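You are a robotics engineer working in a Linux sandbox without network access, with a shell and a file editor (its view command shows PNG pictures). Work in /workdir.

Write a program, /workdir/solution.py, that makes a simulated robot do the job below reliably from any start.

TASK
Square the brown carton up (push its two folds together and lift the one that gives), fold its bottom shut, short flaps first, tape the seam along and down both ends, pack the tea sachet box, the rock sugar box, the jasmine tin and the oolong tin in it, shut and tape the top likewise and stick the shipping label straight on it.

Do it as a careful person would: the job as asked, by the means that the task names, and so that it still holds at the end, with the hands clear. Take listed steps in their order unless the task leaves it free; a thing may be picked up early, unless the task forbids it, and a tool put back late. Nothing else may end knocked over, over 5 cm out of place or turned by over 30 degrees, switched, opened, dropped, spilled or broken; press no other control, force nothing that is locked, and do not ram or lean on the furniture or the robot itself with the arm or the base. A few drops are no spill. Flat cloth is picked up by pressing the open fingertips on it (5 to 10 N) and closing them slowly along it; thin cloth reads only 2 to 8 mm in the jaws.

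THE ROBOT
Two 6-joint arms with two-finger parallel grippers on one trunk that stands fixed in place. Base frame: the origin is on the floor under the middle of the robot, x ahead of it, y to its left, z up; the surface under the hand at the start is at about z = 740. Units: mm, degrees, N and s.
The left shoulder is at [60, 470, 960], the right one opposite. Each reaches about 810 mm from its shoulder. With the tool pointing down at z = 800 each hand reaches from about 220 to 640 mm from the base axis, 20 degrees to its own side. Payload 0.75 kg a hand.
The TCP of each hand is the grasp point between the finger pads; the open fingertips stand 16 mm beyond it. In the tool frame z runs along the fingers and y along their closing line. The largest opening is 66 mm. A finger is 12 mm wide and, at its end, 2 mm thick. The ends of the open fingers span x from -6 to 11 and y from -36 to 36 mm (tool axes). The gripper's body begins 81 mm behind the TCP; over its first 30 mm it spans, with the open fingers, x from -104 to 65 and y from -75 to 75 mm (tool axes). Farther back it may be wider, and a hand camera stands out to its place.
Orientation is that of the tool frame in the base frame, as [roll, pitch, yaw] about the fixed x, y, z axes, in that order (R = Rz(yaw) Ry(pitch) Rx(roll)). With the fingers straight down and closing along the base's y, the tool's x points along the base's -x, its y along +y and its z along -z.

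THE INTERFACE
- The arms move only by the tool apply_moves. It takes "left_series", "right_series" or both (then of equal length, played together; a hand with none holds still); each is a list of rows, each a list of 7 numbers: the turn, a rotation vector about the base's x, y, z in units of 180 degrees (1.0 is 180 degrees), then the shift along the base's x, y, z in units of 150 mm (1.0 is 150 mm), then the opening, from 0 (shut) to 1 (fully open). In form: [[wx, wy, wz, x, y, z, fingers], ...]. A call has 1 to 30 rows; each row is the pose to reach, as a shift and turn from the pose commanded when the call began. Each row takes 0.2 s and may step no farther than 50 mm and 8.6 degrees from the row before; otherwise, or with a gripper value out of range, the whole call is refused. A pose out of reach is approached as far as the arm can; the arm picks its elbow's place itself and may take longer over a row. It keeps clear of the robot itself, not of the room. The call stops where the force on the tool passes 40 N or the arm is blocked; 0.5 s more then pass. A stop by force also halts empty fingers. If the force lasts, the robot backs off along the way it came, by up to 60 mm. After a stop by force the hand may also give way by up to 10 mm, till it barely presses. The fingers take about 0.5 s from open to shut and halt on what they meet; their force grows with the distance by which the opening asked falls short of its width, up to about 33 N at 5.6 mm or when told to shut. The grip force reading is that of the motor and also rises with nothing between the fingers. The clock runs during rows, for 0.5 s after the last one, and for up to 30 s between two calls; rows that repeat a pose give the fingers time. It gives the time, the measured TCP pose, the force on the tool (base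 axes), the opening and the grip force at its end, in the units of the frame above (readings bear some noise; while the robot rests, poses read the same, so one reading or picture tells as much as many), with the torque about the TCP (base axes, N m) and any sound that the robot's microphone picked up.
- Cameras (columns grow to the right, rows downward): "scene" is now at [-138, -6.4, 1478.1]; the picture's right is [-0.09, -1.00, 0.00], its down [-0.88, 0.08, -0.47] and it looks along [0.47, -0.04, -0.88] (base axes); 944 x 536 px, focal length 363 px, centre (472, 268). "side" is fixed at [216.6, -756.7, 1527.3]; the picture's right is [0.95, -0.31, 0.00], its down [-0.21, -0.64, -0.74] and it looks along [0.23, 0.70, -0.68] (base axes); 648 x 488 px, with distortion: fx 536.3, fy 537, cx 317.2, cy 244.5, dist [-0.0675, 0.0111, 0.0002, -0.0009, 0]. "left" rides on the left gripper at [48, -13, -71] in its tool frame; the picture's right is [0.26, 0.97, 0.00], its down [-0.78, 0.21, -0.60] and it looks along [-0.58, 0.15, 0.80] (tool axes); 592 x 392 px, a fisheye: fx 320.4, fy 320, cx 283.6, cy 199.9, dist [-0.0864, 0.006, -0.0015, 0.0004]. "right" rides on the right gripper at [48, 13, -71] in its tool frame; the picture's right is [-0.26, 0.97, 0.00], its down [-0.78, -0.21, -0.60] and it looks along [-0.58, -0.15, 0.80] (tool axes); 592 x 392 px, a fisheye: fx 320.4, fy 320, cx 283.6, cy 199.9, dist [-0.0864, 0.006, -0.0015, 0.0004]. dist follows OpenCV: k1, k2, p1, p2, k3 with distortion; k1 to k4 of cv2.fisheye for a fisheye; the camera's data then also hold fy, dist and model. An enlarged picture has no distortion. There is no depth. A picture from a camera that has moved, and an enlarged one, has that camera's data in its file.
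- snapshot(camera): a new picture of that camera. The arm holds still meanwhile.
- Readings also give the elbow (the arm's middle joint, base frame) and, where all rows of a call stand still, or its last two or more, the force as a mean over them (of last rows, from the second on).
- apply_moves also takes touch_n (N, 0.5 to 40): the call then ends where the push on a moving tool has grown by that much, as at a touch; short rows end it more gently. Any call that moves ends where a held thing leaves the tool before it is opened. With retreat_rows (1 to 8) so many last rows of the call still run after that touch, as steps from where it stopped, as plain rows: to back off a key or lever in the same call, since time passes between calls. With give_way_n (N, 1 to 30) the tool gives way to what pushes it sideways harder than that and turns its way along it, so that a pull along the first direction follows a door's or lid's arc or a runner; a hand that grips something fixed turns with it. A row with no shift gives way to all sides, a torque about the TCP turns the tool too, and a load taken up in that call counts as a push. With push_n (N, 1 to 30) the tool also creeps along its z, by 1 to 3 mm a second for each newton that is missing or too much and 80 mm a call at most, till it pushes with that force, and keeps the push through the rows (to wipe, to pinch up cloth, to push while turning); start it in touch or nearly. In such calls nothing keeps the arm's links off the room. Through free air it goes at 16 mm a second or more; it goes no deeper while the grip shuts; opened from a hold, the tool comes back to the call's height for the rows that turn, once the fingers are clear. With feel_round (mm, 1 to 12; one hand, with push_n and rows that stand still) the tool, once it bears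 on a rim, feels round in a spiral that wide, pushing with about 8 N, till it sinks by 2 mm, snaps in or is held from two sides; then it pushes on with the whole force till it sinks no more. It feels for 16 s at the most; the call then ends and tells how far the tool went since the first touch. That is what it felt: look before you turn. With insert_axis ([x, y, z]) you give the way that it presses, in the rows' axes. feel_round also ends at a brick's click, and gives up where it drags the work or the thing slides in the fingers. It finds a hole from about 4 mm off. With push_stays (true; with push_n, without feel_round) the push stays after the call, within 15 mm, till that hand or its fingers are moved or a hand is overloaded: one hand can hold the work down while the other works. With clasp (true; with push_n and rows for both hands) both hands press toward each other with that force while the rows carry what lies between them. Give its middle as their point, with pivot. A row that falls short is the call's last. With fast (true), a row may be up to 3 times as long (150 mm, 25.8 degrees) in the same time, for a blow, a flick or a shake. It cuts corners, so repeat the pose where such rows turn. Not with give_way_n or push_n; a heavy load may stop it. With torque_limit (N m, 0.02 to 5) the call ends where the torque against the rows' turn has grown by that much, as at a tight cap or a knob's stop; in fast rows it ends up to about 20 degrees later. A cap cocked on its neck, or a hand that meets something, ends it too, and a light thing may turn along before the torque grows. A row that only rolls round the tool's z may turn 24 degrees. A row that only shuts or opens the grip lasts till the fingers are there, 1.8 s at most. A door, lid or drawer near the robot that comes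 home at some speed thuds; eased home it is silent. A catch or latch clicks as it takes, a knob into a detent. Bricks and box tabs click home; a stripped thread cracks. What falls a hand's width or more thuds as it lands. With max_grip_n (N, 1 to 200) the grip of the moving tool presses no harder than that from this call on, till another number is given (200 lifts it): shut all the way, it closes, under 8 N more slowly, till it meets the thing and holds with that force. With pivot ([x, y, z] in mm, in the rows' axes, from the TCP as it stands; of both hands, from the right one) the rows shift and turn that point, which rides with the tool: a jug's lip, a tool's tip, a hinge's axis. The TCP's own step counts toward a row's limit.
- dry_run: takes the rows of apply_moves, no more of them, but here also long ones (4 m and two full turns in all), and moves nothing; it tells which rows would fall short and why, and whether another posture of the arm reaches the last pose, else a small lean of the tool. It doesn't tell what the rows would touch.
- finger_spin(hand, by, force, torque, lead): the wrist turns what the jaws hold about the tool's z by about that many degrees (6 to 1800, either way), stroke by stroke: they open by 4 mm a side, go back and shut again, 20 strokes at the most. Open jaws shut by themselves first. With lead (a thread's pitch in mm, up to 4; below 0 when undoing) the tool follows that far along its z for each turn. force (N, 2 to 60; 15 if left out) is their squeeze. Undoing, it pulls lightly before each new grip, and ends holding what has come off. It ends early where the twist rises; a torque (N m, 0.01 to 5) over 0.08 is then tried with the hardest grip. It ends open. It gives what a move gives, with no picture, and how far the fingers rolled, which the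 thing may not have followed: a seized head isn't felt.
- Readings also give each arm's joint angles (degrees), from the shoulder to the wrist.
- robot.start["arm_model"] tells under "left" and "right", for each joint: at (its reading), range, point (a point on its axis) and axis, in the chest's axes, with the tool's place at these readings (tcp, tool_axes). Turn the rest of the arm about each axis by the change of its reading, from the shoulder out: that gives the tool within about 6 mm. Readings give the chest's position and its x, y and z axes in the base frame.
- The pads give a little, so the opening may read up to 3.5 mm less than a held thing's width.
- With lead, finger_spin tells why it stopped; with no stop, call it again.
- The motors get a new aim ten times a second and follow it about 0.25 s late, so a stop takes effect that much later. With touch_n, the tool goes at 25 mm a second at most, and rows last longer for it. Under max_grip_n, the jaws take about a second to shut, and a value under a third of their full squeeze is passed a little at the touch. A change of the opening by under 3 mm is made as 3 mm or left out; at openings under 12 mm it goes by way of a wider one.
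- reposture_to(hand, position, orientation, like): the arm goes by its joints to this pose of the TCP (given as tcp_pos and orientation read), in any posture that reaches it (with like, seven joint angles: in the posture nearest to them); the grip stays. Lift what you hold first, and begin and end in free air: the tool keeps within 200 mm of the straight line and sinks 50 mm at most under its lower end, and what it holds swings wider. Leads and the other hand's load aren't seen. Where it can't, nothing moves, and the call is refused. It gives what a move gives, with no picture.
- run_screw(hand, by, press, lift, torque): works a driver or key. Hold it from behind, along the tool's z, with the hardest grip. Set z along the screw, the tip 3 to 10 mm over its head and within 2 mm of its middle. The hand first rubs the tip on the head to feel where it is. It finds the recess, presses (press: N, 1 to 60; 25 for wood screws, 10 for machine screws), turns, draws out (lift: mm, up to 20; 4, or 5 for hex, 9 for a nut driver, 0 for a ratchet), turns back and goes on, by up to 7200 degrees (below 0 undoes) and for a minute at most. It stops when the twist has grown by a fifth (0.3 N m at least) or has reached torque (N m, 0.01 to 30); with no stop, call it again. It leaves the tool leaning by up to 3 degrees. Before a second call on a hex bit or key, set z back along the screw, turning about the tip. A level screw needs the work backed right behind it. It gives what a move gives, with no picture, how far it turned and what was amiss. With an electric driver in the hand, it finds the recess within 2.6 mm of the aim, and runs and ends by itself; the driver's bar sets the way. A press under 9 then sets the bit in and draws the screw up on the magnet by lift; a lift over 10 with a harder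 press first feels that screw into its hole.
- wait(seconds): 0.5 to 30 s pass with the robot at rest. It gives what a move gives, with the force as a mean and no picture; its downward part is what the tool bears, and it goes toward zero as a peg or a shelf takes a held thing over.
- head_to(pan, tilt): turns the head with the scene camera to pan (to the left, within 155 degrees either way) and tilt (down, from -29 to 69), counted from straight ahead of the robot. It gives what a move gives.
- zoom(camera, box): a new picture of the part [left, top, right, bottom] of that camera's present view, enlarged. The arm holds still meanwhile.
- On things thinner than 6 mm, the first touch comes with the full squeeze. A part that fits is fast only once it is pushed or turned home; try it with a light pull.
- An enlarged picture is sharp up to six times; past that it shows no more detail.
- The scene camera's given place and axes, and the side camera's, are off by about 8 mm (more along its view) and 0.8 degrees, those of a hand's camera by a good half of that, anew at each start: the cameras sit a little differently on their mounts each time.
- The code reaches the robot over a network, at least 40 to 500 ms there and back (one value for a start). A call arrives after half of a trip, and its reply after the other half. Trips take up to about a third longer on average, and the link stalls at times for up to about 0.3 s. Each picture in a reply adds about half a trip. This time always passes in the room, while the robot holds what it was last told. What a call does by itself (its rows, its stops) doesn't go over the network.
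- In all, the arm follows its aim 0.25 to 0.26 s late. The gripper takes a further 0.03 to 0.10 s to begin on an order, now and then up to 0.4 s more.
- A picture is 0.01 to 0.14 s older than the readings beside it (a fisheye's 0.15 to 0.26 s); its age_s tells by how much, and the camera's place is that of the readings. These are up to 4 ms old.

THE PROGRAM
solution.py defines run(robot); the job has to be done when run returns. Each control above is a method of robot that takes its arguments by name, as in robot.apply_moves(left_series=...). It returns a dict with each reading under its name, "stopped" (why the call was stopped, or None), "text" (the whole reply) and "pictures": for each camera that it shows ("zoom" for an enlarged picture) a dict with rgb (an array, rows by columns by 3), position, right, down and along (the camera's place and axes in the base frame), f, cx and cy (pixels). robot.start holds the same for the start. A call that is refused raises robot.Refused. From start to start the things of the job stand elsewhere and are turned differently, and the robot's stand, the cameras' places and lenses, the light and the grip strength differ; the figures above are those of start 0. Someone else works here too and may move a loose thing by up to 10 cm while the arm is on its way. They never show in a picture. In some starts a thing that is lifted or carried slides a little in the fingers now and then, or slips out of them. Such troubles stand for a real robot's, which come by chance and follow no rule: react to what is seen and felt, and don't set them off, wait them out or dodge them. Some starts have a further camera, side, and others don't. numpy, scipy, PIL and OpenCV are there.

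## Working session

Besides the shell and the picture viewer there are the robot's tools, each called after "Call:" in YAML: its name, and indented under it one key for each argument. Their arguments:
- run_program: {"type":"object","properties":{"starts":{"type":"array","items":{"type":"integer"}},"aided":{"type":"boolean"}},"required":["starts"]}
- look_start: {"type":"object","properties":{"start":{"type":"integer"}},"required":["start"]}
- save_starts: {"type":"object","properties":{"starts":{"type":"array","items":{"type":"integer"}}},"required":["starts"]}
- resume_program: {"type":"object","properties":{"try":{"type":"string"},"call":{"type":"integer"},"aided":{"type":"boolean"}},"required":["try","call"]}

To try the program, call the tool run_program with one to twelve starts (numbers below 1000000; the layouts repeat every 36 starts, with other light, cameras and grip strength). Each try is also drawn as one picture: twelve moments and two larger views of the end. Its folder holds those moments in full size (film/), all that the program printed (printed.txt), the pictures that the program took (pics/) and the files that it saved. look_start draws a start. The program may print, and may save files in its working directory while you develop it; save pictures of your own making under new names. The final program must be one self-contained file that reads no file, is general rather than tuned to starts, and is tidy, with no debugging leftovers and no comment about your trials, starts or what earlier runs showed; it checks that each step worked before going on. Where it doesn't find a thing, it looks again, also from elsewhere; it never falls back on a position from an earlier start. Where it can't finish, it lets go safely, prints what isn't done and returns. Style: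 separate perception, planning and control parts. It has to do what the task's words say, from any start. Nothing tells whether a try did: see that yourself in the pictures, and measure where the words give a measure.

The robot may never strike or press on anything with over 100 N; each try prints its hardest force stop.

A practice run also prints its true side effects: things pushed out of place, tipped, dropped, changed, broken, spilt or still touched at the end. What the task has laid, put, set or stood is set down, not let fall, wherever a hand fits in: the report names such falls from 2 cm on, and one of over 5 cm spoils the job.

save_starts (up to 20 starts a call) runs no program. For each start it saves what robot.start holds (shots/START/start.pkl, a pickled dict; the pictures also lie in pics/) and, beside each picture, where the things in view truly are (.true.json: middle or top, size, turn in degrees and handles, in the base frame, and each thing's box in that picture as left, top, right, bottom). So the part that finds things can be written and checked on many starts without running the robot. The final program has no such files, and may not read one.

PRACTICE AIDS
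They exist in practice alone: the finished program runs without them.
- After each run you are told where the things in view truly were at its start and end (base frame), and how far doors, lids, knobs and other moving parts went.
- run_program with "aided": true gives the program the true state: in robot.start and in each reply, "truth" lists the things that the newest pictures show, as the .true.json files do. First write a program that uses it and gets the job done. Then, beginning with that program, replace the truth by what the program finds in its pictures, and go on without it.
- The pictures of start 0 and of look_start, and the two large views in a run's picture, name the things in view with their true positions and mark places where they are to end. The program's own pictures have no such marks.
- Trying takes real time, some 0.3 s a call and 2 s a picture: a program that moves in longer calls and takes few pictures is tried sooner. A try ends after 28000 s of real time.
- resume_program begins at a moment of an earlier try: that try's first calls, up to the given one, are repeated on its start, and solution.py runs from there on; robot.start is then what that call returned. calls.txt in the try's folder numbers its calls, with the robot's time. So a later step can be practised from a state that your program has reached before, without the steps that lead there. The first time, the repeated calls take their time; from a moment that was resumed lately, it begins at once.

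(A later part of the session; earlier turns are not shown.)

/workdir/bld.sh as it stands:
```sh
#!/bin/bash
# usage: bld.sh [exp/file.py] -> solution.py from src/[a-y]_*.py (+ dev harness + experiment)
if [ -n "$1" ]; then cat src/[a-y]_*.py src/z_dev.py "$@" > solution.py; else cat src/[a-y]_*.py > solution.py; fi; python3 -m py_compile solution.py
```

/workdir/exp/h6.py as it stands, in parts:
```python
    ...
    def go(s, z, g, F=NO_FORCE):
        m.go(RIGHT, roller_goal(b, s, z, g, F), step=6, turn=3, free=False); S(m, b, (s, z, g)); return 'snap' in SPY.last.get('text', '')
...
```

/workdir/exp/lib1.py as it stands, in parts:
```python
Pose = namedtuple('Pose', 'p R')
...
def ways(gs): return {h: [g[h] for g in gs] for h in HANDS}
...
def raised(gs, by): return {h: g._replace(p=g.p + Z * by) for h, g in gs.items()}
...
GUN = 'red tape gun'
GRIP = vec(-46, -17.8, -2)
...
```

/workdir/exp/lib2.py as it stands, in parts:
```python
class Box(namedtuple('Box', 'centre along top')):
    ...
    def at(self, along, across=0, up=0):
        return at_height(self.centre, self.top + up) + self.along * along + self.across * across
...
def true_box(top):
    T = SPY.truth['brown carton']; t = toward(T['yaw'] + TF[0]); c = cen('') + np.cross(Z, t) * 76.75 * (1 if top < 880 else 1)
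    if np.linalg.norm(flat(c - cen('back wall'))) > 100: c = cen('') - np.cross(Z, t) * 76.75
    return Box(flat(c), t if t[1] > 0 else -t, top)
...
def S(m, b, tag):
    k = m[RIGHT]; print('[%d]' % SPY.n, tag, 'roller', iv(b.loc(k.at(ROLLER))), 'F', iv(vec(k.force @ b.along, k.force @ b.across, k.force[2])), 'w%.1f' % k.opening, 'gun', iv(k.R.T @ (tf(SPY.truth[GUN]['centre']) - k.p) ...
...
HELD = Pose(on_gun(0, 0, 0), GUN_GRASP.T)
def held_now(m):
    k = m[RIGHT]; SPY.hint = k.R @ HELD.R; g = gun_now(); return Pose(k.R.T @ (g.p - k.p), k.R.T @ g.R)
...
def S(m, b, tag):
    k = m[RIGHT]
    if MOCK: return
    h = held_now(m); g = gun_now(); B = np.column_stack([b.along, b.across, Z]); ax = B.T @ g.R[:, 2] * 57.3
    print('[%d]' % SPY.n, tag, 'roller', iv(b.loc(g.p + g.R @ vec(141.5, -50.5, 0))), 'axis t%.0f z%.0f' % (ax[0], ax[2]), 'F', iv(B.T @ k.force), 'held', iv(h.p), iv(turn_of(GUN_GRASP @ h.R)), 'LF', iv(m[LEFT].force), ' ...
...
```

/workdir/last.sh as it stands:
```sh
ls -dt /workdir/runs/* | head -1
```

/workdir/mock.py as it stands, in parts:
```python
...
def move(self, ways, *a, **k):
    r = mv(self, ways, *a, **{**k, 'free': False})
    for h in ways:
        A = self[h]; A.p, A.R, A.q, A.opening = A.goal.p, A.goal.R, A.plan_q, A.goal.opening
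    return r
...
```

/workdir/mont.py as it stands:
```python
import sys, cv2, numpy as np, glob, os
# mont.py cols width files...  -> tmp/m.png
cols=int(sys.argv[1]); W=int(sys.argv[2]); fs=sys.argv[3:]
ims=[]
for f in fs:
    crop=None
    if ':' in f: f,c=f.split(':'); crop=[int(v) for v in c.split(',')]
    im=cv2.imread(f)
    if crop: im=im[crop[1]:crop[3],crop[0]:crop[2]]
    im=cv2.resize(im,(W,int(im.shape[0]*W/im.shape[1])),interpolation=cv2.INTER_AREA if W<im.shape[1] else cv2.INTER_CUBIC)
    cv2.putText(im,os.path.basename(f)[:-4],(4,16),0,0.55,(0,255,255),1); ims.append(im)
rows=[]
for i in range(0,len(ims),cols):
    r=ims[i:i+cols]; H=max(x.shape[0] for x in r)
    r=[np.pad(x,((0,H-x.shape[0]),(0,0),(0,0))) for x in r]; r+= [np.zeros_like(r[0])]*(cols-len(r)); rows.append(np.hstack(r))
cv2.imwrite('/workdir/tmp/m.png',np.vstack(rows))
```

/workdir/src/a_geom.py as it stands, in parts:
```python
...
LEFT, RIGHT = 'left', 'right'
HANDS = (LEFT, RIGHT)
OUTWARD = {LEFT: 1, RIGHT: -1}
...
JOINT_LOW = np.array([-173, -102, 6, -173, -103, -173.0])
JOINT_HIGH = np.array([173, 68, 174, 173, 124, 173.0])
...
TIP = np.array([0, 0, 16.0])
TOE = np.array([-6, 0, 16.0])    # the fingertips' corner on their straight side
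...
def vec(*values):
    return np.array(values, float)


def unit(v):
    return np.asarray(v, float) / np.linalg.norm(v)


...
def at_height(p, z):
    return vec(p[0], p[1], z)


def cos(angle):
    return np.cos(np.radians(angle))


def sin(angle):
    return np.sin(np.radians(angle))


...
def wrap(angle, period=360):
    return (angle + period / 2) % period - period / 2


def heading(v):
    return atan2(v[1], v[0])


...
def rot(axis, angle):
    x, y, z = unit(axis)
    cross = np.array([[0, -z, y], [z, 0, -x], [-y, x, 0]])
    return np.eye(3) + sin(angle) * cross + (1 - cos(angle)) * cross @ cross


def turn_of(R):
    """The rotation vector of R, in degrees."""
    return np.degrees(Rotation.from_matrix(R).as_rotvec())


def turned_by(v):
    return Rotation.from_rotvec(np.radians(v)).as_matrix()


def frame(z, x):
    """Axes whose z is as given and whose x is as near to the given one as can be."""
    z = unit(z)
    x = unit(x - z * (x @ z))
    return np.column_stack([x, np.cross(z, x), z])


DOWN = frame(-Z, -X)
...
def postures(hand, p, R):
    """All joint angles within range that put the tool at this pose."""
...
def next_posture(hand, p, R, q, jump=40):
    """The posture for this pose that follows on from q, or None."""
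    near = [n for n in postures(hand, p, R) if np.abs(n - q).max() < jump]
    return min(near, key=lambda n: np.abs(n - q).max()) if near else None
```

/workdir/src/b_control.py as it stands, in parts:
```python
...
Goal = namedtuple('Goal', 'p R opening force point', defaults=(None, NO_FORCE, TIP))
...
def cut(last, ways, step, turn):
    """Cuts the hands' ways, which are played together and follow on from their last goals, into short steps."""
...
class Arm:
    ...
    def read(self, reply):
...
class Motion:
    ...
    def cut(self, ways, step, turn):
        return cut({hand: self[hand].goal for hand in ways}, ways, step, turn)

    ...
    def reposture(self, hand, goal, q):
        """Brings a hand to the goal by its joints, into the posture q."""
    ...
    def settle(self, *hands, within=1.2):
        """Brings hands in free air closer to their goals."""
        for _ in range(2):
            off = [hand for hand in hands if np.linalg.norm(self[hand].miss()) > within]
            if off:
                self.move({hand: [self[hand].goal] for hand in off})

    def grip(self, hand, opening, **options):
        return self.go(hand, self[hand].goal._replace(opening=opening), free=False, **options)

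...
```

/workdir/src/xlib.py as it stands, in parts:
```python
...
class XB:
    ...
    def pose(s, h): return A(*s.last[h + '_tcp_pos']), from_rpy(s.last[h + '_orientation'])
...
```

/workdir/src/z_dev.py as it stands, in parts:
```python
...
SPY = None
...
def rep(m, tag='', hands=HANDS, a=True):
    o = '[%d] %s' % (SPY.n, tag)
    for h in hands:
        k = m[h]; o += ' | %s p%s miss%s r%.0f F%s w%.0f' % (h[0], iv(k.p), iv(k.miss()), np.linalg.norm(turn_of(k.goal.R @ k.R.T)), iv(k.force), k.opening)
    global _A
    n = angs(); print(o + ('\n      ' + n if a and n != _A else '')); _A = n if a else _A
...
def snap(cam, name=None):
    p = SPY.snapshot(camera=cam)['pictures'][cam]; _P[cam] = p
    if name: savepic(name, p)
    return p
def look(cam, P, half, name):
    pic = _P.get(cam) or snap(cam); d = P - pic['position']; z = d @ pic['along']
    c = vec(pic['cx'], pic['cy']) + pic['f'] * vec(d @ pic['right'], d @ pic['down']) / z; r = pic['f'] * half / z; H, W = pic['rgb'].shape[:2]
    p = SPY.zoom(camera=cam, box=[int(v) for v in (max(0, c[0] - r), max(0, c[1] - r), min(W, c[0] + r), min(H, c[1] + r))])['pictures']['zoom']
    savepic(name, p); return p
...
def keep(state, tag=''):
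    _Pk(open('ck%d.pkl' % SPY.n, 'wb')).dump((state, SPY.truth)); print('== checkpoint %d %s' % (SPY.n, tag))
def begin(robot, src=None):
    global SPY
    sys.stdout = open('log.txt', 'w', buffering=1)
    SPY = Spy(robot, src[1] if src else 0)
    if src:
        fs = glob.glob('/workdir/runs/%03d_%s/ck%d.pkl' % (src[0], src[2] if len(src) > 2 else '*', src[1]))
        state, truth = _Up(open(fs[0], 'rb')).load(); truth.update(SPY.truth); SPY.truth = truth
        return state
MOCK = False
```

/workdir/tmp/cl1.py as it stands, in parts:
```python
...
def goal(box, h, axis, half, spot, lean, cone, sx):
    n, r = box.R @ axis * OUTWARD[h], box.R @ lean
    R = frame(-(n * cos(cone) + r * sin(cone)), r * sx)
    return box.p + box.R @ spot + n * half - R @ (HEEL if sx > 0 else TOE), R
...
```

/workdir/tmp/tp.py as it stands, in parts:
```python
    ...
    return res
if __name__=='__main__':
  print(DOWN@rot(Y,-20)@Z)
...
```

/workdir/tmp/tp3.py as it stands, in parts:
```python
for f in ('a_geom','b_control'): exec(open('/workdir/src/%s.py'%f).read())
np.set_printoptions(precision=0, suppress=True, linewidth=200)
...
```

Call:
resume_program:
  try: "064_start31"
  call: 204
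  aided: true

```text
start 31: the program ran to its end; ended at 428 s after 21 calls; force stops 0; side effects: parcel gun is still touched; picture: runs/068_start31/film.png
truly, at the start (base frame, mm): brown carton middle [386.0, -51.0, 742.0], turned -97.0 degrees; tea sachet box middle [402.0, 186.0, 761.0], turned 145.0 degrees; brown carton inside top [342.0, -46.0, 818.0], turned -97.0 degrees; rock sugar box middle [474.0, 331.0, 758.0], turned 97.0 degrees; jasmine tin middle [388.0, 337.0, 761.0], turned 116.0 degrees; oolong tin middle [539.0, 159.0, 761.0], turned 124.0 degrees; shipping label middle [653.0, -323.0, 815.0], turned -103.0 degrees; brown carton back bottom flap middle [280.0, -189.0, 751.0], turned to 0.0 degrees (shut 90.0, open 0.0); brown carton back wall middle [368.0, -200.0, 751.0], turned to 178.0 degrees (shut 90.0, open 0.0); brown carton front bottom flap middle [298.0, -40.0, 742.0], turned to 0.0 degrees (shut 90.0, open 0.0); brown carton left bottom flap middle [306.0, -6.0, 748.0], turned to 0.0 degrees (shut 90.0, open 0.0); brown carton left wall middle [390.0, -16.0, 748.0], turned to 2.0 degrees (shut 90.0, open 0.0); brown carton back top flap middle [456.0, -211.0, 751.0], turned to 0.0 degrees (shut 90.0, open 0.0); brown carton front top flap middle [474.0, -62.0, 742.0], turned to 0.0 degrees (shut 90.0, open 0.0); brown carton left top flap middle [475.0, -26.0, 748.0], turned to 0.0 degrees (shut 90.0, open 0.0); red tape gun middle [429.0, -392.0, 769.0], turned -9.0 degrees
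truly, at the end (base frame, mm): brown carton middle [307.0, -69.0, 866.0], turned -36.0 degrees; tea sachet box middle [402.0, 186.0, 761.0], turned 145.0 degrees; brown carton inside top [352.0, -6.0, 911.0], turned -36.0 degrees; rock sugar box middle [474.0, 331.0, 758.0], turned 97.0 degrees; jasmine tin middle [388.0, 337.0, 761.0], turned 116.0 degrees; oolong tin middle [539.0, 159.0, 761.0], turned 124.0 degrees; shipping label middle [653.0, -323.0, 815.0], turned -103.0 degrees; brown carton right bottom flap middle [414.0, -49.0, 913.0], turned to 90.7 degrees (shut 90.0, open 0.0); red tape gun middle [166.0, -92.0, 1150.0], turned -41.0 degrees; brown carton right wall middle [444.0, -72.0, 866.0], turned to 88.3 degrees (shut 90.0, open 0.0); brown carton back bottom flap middle [377.0, 23.0, 917.0], turned to 90.3 degrees (shut 90.0, open 0.0); brown carton front bottom flap middle [329.0, -38.0, 917.0], turned to 90.4 degrees (shut 90.0, open 0.0); brown carton back wall middle [400.0, 54.0, 866.0], turned to 91.7 degrees (shut 90.0, open 0.0); brown carton right top flap middle [444.0, -72.0, 781.0], turned to 0.2 degrees (shut 90.0, open 0.0); brown carton left bottom flap middle [293.0, 35.0, 910.0], turned to 94.2 degrees (shut 90.0, open 0.0); brown carton back top flap middle [400.0, 54.0, 778.0], turned to 0.6 degrees (shut 90.0, open 0.0)
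truly, parts that move: brown carton back bottom flap turns from 90 (shut) to 0 (open) degrees: 0 at the start, 0 to 90.4 on the way, 90.3 at the end; brown carton back wall turns from 90 (shut) to 0 (open) degrees: 178 at the start, 91.7 to 178 on the way, 91.7 at the end; brown carton front bottom flap turns from 90 (shut) to 0 (open) degrees: 0 at the start, 0 to 90.5 on the way, 90.4 at the end; brown carton left bottom flap turns from 90 (shut) to 0 (open) degrees: 0 at the start, 0 to 94.2 on the way, 94.2 at the end; brown carton left wall turns from 90 (shut) to 0 (open) degrees: 2 at the start, 2 to 88.3 on the way, 88.3 at the end; brown carton back top flap turns from 90 (shut) to 0 (open) degrees: 0 at the start, -2.1 to 0.6 on the way, 0.6 at the end; brown carton front top flap turns from 90 (shut) to 0 (open) degrees: 0 at the start, 0 to 4.2 on the way, 4.2 at the end; brown carton left top flap turns from 90 (shut) to 0 (open) degrees: 0 at the start, 0 to 0 on the way, 0 at the end
```

```bash
cd /workdir; d=$(./last.sh); cat $d/log.txt | cut -c1-130; python3 mont.py 3 600 $d/a0.png $d/a1.png $d/a2.png
```

```text
[206] 116 14 50  roller (115,3,12) axis t-0 z1 F (-3,-3,-4) held (60,-18,3) (-0,5,-1) LF (0,0,24)  
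[207] 128 10 35  roller (128,-2,6) axis t-1 z2 F (-3,-5,-4) held (60,-17,4) (-1,5,-1) LF (2,1,23)  
[208] 129 0 15  roller (130,-0,-7) axis t-1 z2 F (-4,-3,-3) held (59,-17,4) (-1,5,-1) LF (1,1,22)  
   !! [209] heard: rip
[209] 125 -3 10  roller (124,-6,-10) axis t2 z1 F (1,-3,-2) held (60,-17,4) (-0,4,-1) LF (2,-1,21)  
[210] (125.5, -20, 10) roller (125,-5,-26) axis t2 z1 F (5,0,-2) held (60,-16,3) (-0,4,-2) LF (1,1,22)  
[211] (125.5, -40, 10) roller (125,-5,-45) axis t2 z1 F (3,-0,-3) held (59,-16,3) (-0,4,-2) LF (1,1,22)  
   !! [212] heard: rip
[212] (125.5, -55, 10) roller (125,-5,-62) axis t2 z1 F (1,-3,-2) held (59,-16,3) (-0,4,-2) LF (2,0,21)  
[214] (125.5, -55, 35) roller (126,-5,-64) axis t2 z2 F (8,5,-6) held (60,-16,2) (1,4,-2) LF (0,-0,22)  
   !! [215] heard: snap
[215] (125.5, -55, 50) roller (128,-3,-61) axis t1 z2 F (6,5,-6) held (60,-16,2) (0,4,-3) LF (1,1,21)  
[216] (150, -45, 45) roller (159,-4,-47) axis t1 z2 F (-3,-3,-4) held (60,-16,3) (-0,4,-2) LF (0,1,22)  
[218] away roller (113,-173,82) axis t2 z1 F (2,3,-3) held (60,-14,2) (1,5,-3) LF (0,2,21)  
== checkpoint 221 
(-150, 80, 120) 260 [480.2 -52.4 964.4]
```

View /workdir/tmp/m.png

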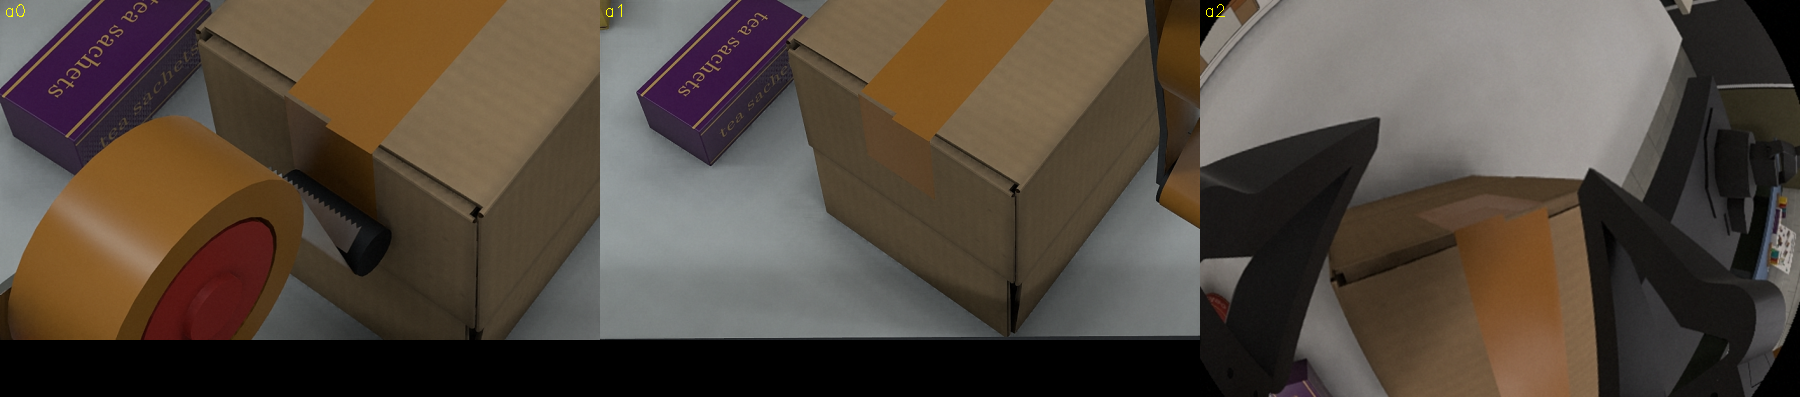

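```bash
cd /workdir
cat > tmp/tp4.py <<'E'
for f in ('a_geom','b_control'): exec(open('/workdir/src/%s.py'%f).read())
np.set_printoptions(precision=0, suppress=True, linewidth=200)
GRASP=frame(-Z,X); GRIP=vec(-58,-17.8,0); RO=GRASP.T@(vec(141.5,-50.5,0)-GRIP)
def axes(t,g): return frame(np.cross(Z,t),-(t*cos(g)+Z*sin(g)))@GRASP
def fine(h,out): return [out[0]]+cut({h:out[0]},{h:out[1:]},12,3)[h]
def path(c,beta,H):
    t=vec(-cos(beta),sin(beta),0)
    return fine(RIGHT,[Goal(c+t*s+Z*(H+z)-axes(t,g)@RO,axes(t,g),0) for s,z,g in [(-150,-60,140),(-125,-60,140),(-125,0,140),(-106,18,90),(-40,12,90),(-15,12,70),(100,12,65),(116,14,50),(128,10,35),(129,0,18),(125.5,-20,20),(125.5,-58,35),(125.5,-58,60),(170,60,60)]])
def trace(h,P):
    out=[]
    for q in postures(h,P[0].p,P[0].R):
        Q=[q]
        for g in P[1:]:
            q=next_posture(h,g.p,g.R,q)
            if q is None: break
            Q.append(q)
        else: out.append(np.array(Q))
    return out
def room(Qs): return '   --   ' if not Qs else max('%2.0f/%2.0f%s'%(min((Q-JOINT_LOW).min(),(JOINT_HIGH-Q).min()),np.abs(Q[:,4]).min(),'+' if Q[0,4]>0 else '-')+'%3.0f'%Q[:,2].max() for Q in Qs)
if __name__=='__main__':
  for H in (919,846):
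    for c in (vec(330,0,0),vec(330,-60,0),vec(355,-60,0),vec(355,0,0),vec(355,50,0),vec(400,0,0),vec(400,-60,0)):
      print(H,c[:2],' | '.join('%d: %s'%(b,room(trace(RIGHT,path(c,b,H)))) for b in (20,30,40,50,60,70,80,90)))
  print('flip')
  for c in (vec(340,50,0),vec(360,0,0),vec(380,30,0)):
    for beta in (90,75,60,45):
      t=vec(-cos(beta),sin(beta),0); o=[]
      for h in HANDS:
        for mid in (Z,-Z):
          P=[]
          for a in np.linspace(-90,90,19):
            R=frame(-t*OUTWARD[h],rot(t,a)@mid); P.append(Goal(c+t*OUTWARD[h]*129+Z*(828+min(70,(90-abs(a))*2)),R,0))
          o.append(room(trace(h,fine(h,P))))
      print(c[:2],beta,o)
E
python3 tmp/tp4.py
```

```text
919 [330.   0.] 20: 17/26-118 | 30: 28/25-113 | 40: 24/25-115 | 50:  9/26-126 | 60:    --    | 70:    --    | 80:    --    | 90:    --   
919 [330. -60.] 20: 20/28-131 | 30: 30/27-124 | 40: 34/27-124 | 50: 24/26-131 | 60: 10/31-142 | 70:    --    | 80:    --    | 90:    --   
919 [355. -60.] 20: 16/27-131 | 30: 27/27-122 | 40: 35/26-121 | 50: 25/26-126 | 60: 11/29-137 | 70:    --    | 80:    --    | 90:    --   
919 [355.   0.] 20: 12/26-118 | 30: 24/25-110 | 40: 25/25-111 | 50: 10/25-120 | 60:    --    | 70:    --    | 80:    --    | 90:    --   
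919 [355.  50.] 20:  8/23-106 | 30: 22/22-100 | 40: 14/22-103 | 50:    --    | 60:    --    | 70:    --    | 80:    --    | 90:    --   
919 [400.   0.] 20:    --    | 30: 17/24-106 | 40: 25/23-105 | 50: 11/23-111 | 60:    --    | 70:    --    | 80:    --    | 90:    --   
919 [400. -60.] 20:  4/22-129 | 30: 19/26-120 | 40: 29/26-115 | 50: 25/25-117 | 60: 11/27-127 | 70:    --    | 80:    --    | 90:    --   
846 [330.   0.] 20:  9/38-121 | 30: 19/39-119 | 40: 16/39-121 | 50:  2/40-129 | 60:    --    | 70:    --    | 80:    --    | 90:    --   
846 [330. -60.] 20: 12/41-134 | 30: 20/42-131 | 40: 25/42-131 | 50: 16/42-136 | 60:  4/45-144 | 70:    --    | 80:    --    | 90:    --   
846 [355. -60.] 20:  7/38-133 | 30: 17/42-128 | 40: 25/41-128 | 50: 17/41-131 | 60:  4/44-140 | 70:    --    | 80:    --    | 90:    --   
846 [355.   0.] 20:  4/36-120 | 30: 15/38-117 | 40: 17/38-118 | 50:  3/39-124 | 60:    --    | 70:    --    | 80:    --    | 90:    --   
846 [355.  50.] 20:    --    | 30: 13/34-106 | 40:  7/34-108 | 50:    --    | 60:    --    | 70:    --    | 80:    --    | 90:    --   
846 [400.   0.] 20:    --    | 30:  8/36-111 | 40: 17/36-111 | 50:  4/36-116 | 60:    --    | 70:    --    | 80:    --    | 90:    --   
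846 [400. -60.] 20:    --    | 30: 10/39-123 | 40: 20/40-122 | 50: 17/39-123 | 60:  5/41-131 | 70:    --    | 80:    --    | 90:    --   
flip
[340.  50.] 90 ['22/85+132', '15/85-132', '20/77+122', '20/77-122']
[340.  50.] 75 ['22/87+147', ' 8/87-147', '15/82+103', '15/82-103']
[340.  50.] 60 [' 4/93+155', '   --   ', ' 5/91+ 78', ' 5/91- 78']
[340.  50.] 45 ['21/90+152', ' 2/90-152', '   --   ', '   --   ']
[360.   0.] 90 ['21/81+124', '19/81-124', '21/81+124', '19/81-124']
[360.   0.] 75 ['23/81+138', '14/81-138', '15/86+104', '15/86-104']
[360.   0.] 60 ['   --   ', ' 8/83-145', ' 6/96+ 79', ' 6/96- 79']
[360.   0.] 45 ['22/82+142', '12/82-142', '   --   ', '   --   ']
[380.  30.] 90 ['20/82+122', '18/82-122', '19/78+116', '19/78-116']
[380.  30.] 75 ['23/82+138', '14/82-138', '12/84+ 96', '12/84- 96']
[380.  30.] 60 [' 8/85+147', ' 6/85-147', ' 1/95+ 68', ' 1/95- 68']
[380.  30.] 45 ['15/84+146', ' 7/84-146', '   --   ', '   --   ']
```

```bash
cd /workdir
cat >> exp/lib2.py <<'E'
def gun_raising(gun, lean, spin):
    """poses of the gun from lying to upright"""
    ahead = gun.R[:, 0]; nose_at = vec(141.5, -50.5, -29); R = rot(ahead, lean) @ gun.R; nose = gun.p + gun.R @ nose_at
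    up = rot(Z, spin) @ ahead; turn = turn_of(frame(np.cross(up, Z), up * cos(80) - Z * sin(80)) @ R.T); poses = []
    for f in np.linspace(0, 1, 11):
        Rf = turned_by(turn * f) @ R; tilt = np.degrees(np.arccos(Rf[2, 2]))
        poses.append(Pose(nose - ahead * 100 * f + Z * (12 * sin(tilt) + max(0, tilt - 66) * 2) - Rf @ nose_at, Rf))
    return poses + [poses[-1]._replace(p=poses[-1].p + Z * 60)]
def holding(pose, held, opening=0):
    R = pose.R @ held.R.T; return Goal(pose.p - R @ held.p, R, opening)
def nudge_goals(b, gap=0, force=0, depth=25, tilt=22):
    gs = {}
    for h in HANDS:
        o = b.along * OUTWARD[h]; R = frame(-Z * cos(tilt) - o * sin(tilt), o)
        gs[h] = Goal(b.at(0, 0, -depth) + o * (113.5 + gap) - R @ TOE, R, 60, -o * force, TOE)
    return gs
def slide_box(m, b, b2):
    m.move(ways([raised(nudge_goals(b, 20), 110), raised(nudge_goals(b, 20), 50)])); m.move(ways([nudge_goals(b, 16)]), step=14)
    m.move(ways([nudge_goals(b, 0), nudge_goals(b, 0, 5)]), step=5, free=False); rep(m, 'clasp')
    d = wrap(heading(b2.along) - heading(b.along))
    P = [Box(b.centre + (b2.centre - b.centre) * f, rot(Z, d * f) @ b.along, b.top + 4) for f in np.linspace(0, 1, 9)] + [b2]
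    m.move(ways([nudge_goals(p, 0, 5) for p in P]), step=14, turn=4, free=False); rep(m, 'slid')
    m.move(ways([nudge_goals(b2, 0), nudge_goals(b2, 25), raised(nudge_goals(b2, 35), 80)]), step=10)
def flip_goals(b, a, gap=0, force=0, lift=0):
    gs = {}
    for h in HANDS:
        o = b.along * OUTWARD[h]; R = frame(-o, rot(b.along, a) @ Z)
        gs[h] = Goal(at_height(b.centre, 830 + lift) + o * (113.5 + gap) - R @ TIP, R, 60, -o * force, TIP)
    return gs
E
cat > exp/h7.py <<'E'
def run(robot):
    global HELD
    m, gun, b, HELD = begin(robot, (68, 221)); snap('scene')
    if not MOCK: HELD = held_now(m)
    m.go(LEFT, Goal(vec(330, 300, 1050), DOWN, 66))
    P = [holding(p, HELD) for p in gun_raising(gun, 10, -45)][::-1]
    m.go(RIGHT, P[0]._replace(p=at_height(P[0].p, 1120)), P[0]); m.settle(RIGHT); S(m, b, 'over')
    m.go(RIGHT, *P[1:], step=15, free=False); snap('scene'); S(m, b, 'down'); print(SPY.truth[GUN])
    g = m[RIGHT].goal._replace(opening=50); m.go(RIGHT, g._replace(opening=30), g, g, g._replace(p=g.p + Z * 220), step=20)
    snap('scene'); print(SPY.truth[GUN])
    home = Goal(vec(330, -300, 1050), DOWN, 66); m.reposture(RIGHT, home, [q for q in postures(RIGHT, home.p, home.R) if q[4] > 0][0]); m.grip(RIGHT, 66)
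    eye = vec(-138, -6, 1478); P0 = vec(330, 120, 1020); v = unit(P0 - eye)
    for name, R in (('a0', frame(np.cross(X + Z * 0, v) * 1, v)), ('a1', None)):
        z = unit(np.cross(v, Z)); z = z if z[1] < 0 else -z
        R = frame(z, -v) if name == 'a0' else frame(z, unit(np.cross(v, z)) * np.sign(np.cross(v, z)[2]))
        m.go(LEFT, Goal(P0, R, 66)); SPY.wait(seconds=0.5); snap('scene'); look('scene', P0 - z * 80, 130, name); pickle.dump((m[LEFT].told, m[LEFT].p, m[LEFT].R), open(name + '.pkl', 'wb'))
    m.go(LEFT, Goal(vec(330, 300, 1050), DOWN, 66)); snap('scene'); keep(m)
    b = true_box(919); b2 = Box(vec(340, -30, 0), Y, 919)
    slide_box(m, b, b2); snap('scene', 'a2'); rep(m, 'turned'); keep(m)
E
./bld.sh exp/lib1.py exp/lib2.py exp/h7.py && python3 mock.py 31 | tail -3
```

```text
Traceback (most recent call last):
  File "/workdir/mock.py", line 40, in <module>
    G['MOCK'] = True; r = Robot(); G['run'](r); print('mock ok: calls', r.calls, 'rows', r.rows)
                                   ~~~~~~~~^^^
  File "solution.py", line 828, in run
    m.go(RIGHT, P[0]._replace(p=at_height(P[0].p, 1120)), P[0]); m.settle(RIGHT); S(m, b, 'over')
    ~~~~^^^^^^^^^^^^^^^^^^^^^^^^^^^^^^^^^^^^^^^^^^^^^^^^^^^^^^^
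  File "solution.py", line 379, in go
    return self.move({hand: list(goals)}, **options)
           ~~~~~~~~~^^^^^^^^^^^^^^^^^^^^^^^^^^^^^^^^
  File "/workdir/mock.py", line 33, in move
    r = mv(self, ways, *a, **{**k, 'free': False})
  File "solution.py", line 300, in move
    plans = {hand: self[hand].plan(goals) for hand, goals in self.cut(ways, step, turn).items()}
                   ~~~~~~~~~~~~~~~^^^^^^^
  File "solution.py", line 246, in plan
    raise Unreachable(f'the {self.hand} arm cannot reach {np.round(goal.p)}')
<run_path>.Unreachable: the right arm cannot reach [ 298. -279. 1157.]
```

```bash
cd /workdir; ls; wc -l src/*.py exp/*.py
```

```text
__pycache__
bld.sh
dev.py
exp
last.sh
mk.sh
mock.py
mont.py
pics
runs
shots
solution.py
src
start0
tmp
   145 src/a_geom.py
   261 src/b_control.py
   143 src/c_camera.py
   171 src/xlib.py
    77 src/z_dev.py
    22 exp/e1.py
    21 exp/e10.py
    29 exp/e11.py
    10 exp/e12.py
    31 exp/e13.py
    31 exp/e14.py
    39 exp/e15.py
    37 exp/e16.py
    40 exp/e17.py
    21 exp/e18.py
    44 exp/e19.py
    13 exp/e2.py
    27 exp/e20.py
    19 exp/e21.py
    21 exp/e22.py
    17 exp/e23.py
    21 exp/e24.py
    26 exp/e25.py
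    32 exp/e26.py
    20 exp/e27.py
    33 exp/e28.py
    16 exp/e3.py
    11 exp/e4.py
    25 exp/e5.py
    28 exp/e6.py
    11 exp/e7.py
     9 exp/e8.py
    19 exp/e9.py
     4 exp/e9b.py
    51 exp/f1.py
    10 exp/f10.py
    14 exp/f11.py
    25 exp/f12.py
    19 exp/f13.py
    19 exp/f2.py
    11 exp/f3.py
    20 exp/f4.py
    16 exp/f5.py
    14 exp/f6.py
    17 exp/f7.py
    16 exp/f8.py
    22 exp/f9.py
    17 exp/g1.py
    19 exp/h1.py
    21 exp/h2.py
    12 exp/h3.py
    10 exp/h4.py
    14 exp/h5.py
    18 exp/h6.py
    19 exp/h7.py
   107 exp/lib1.py
    88 exp/lib2.py
  2053 total
```

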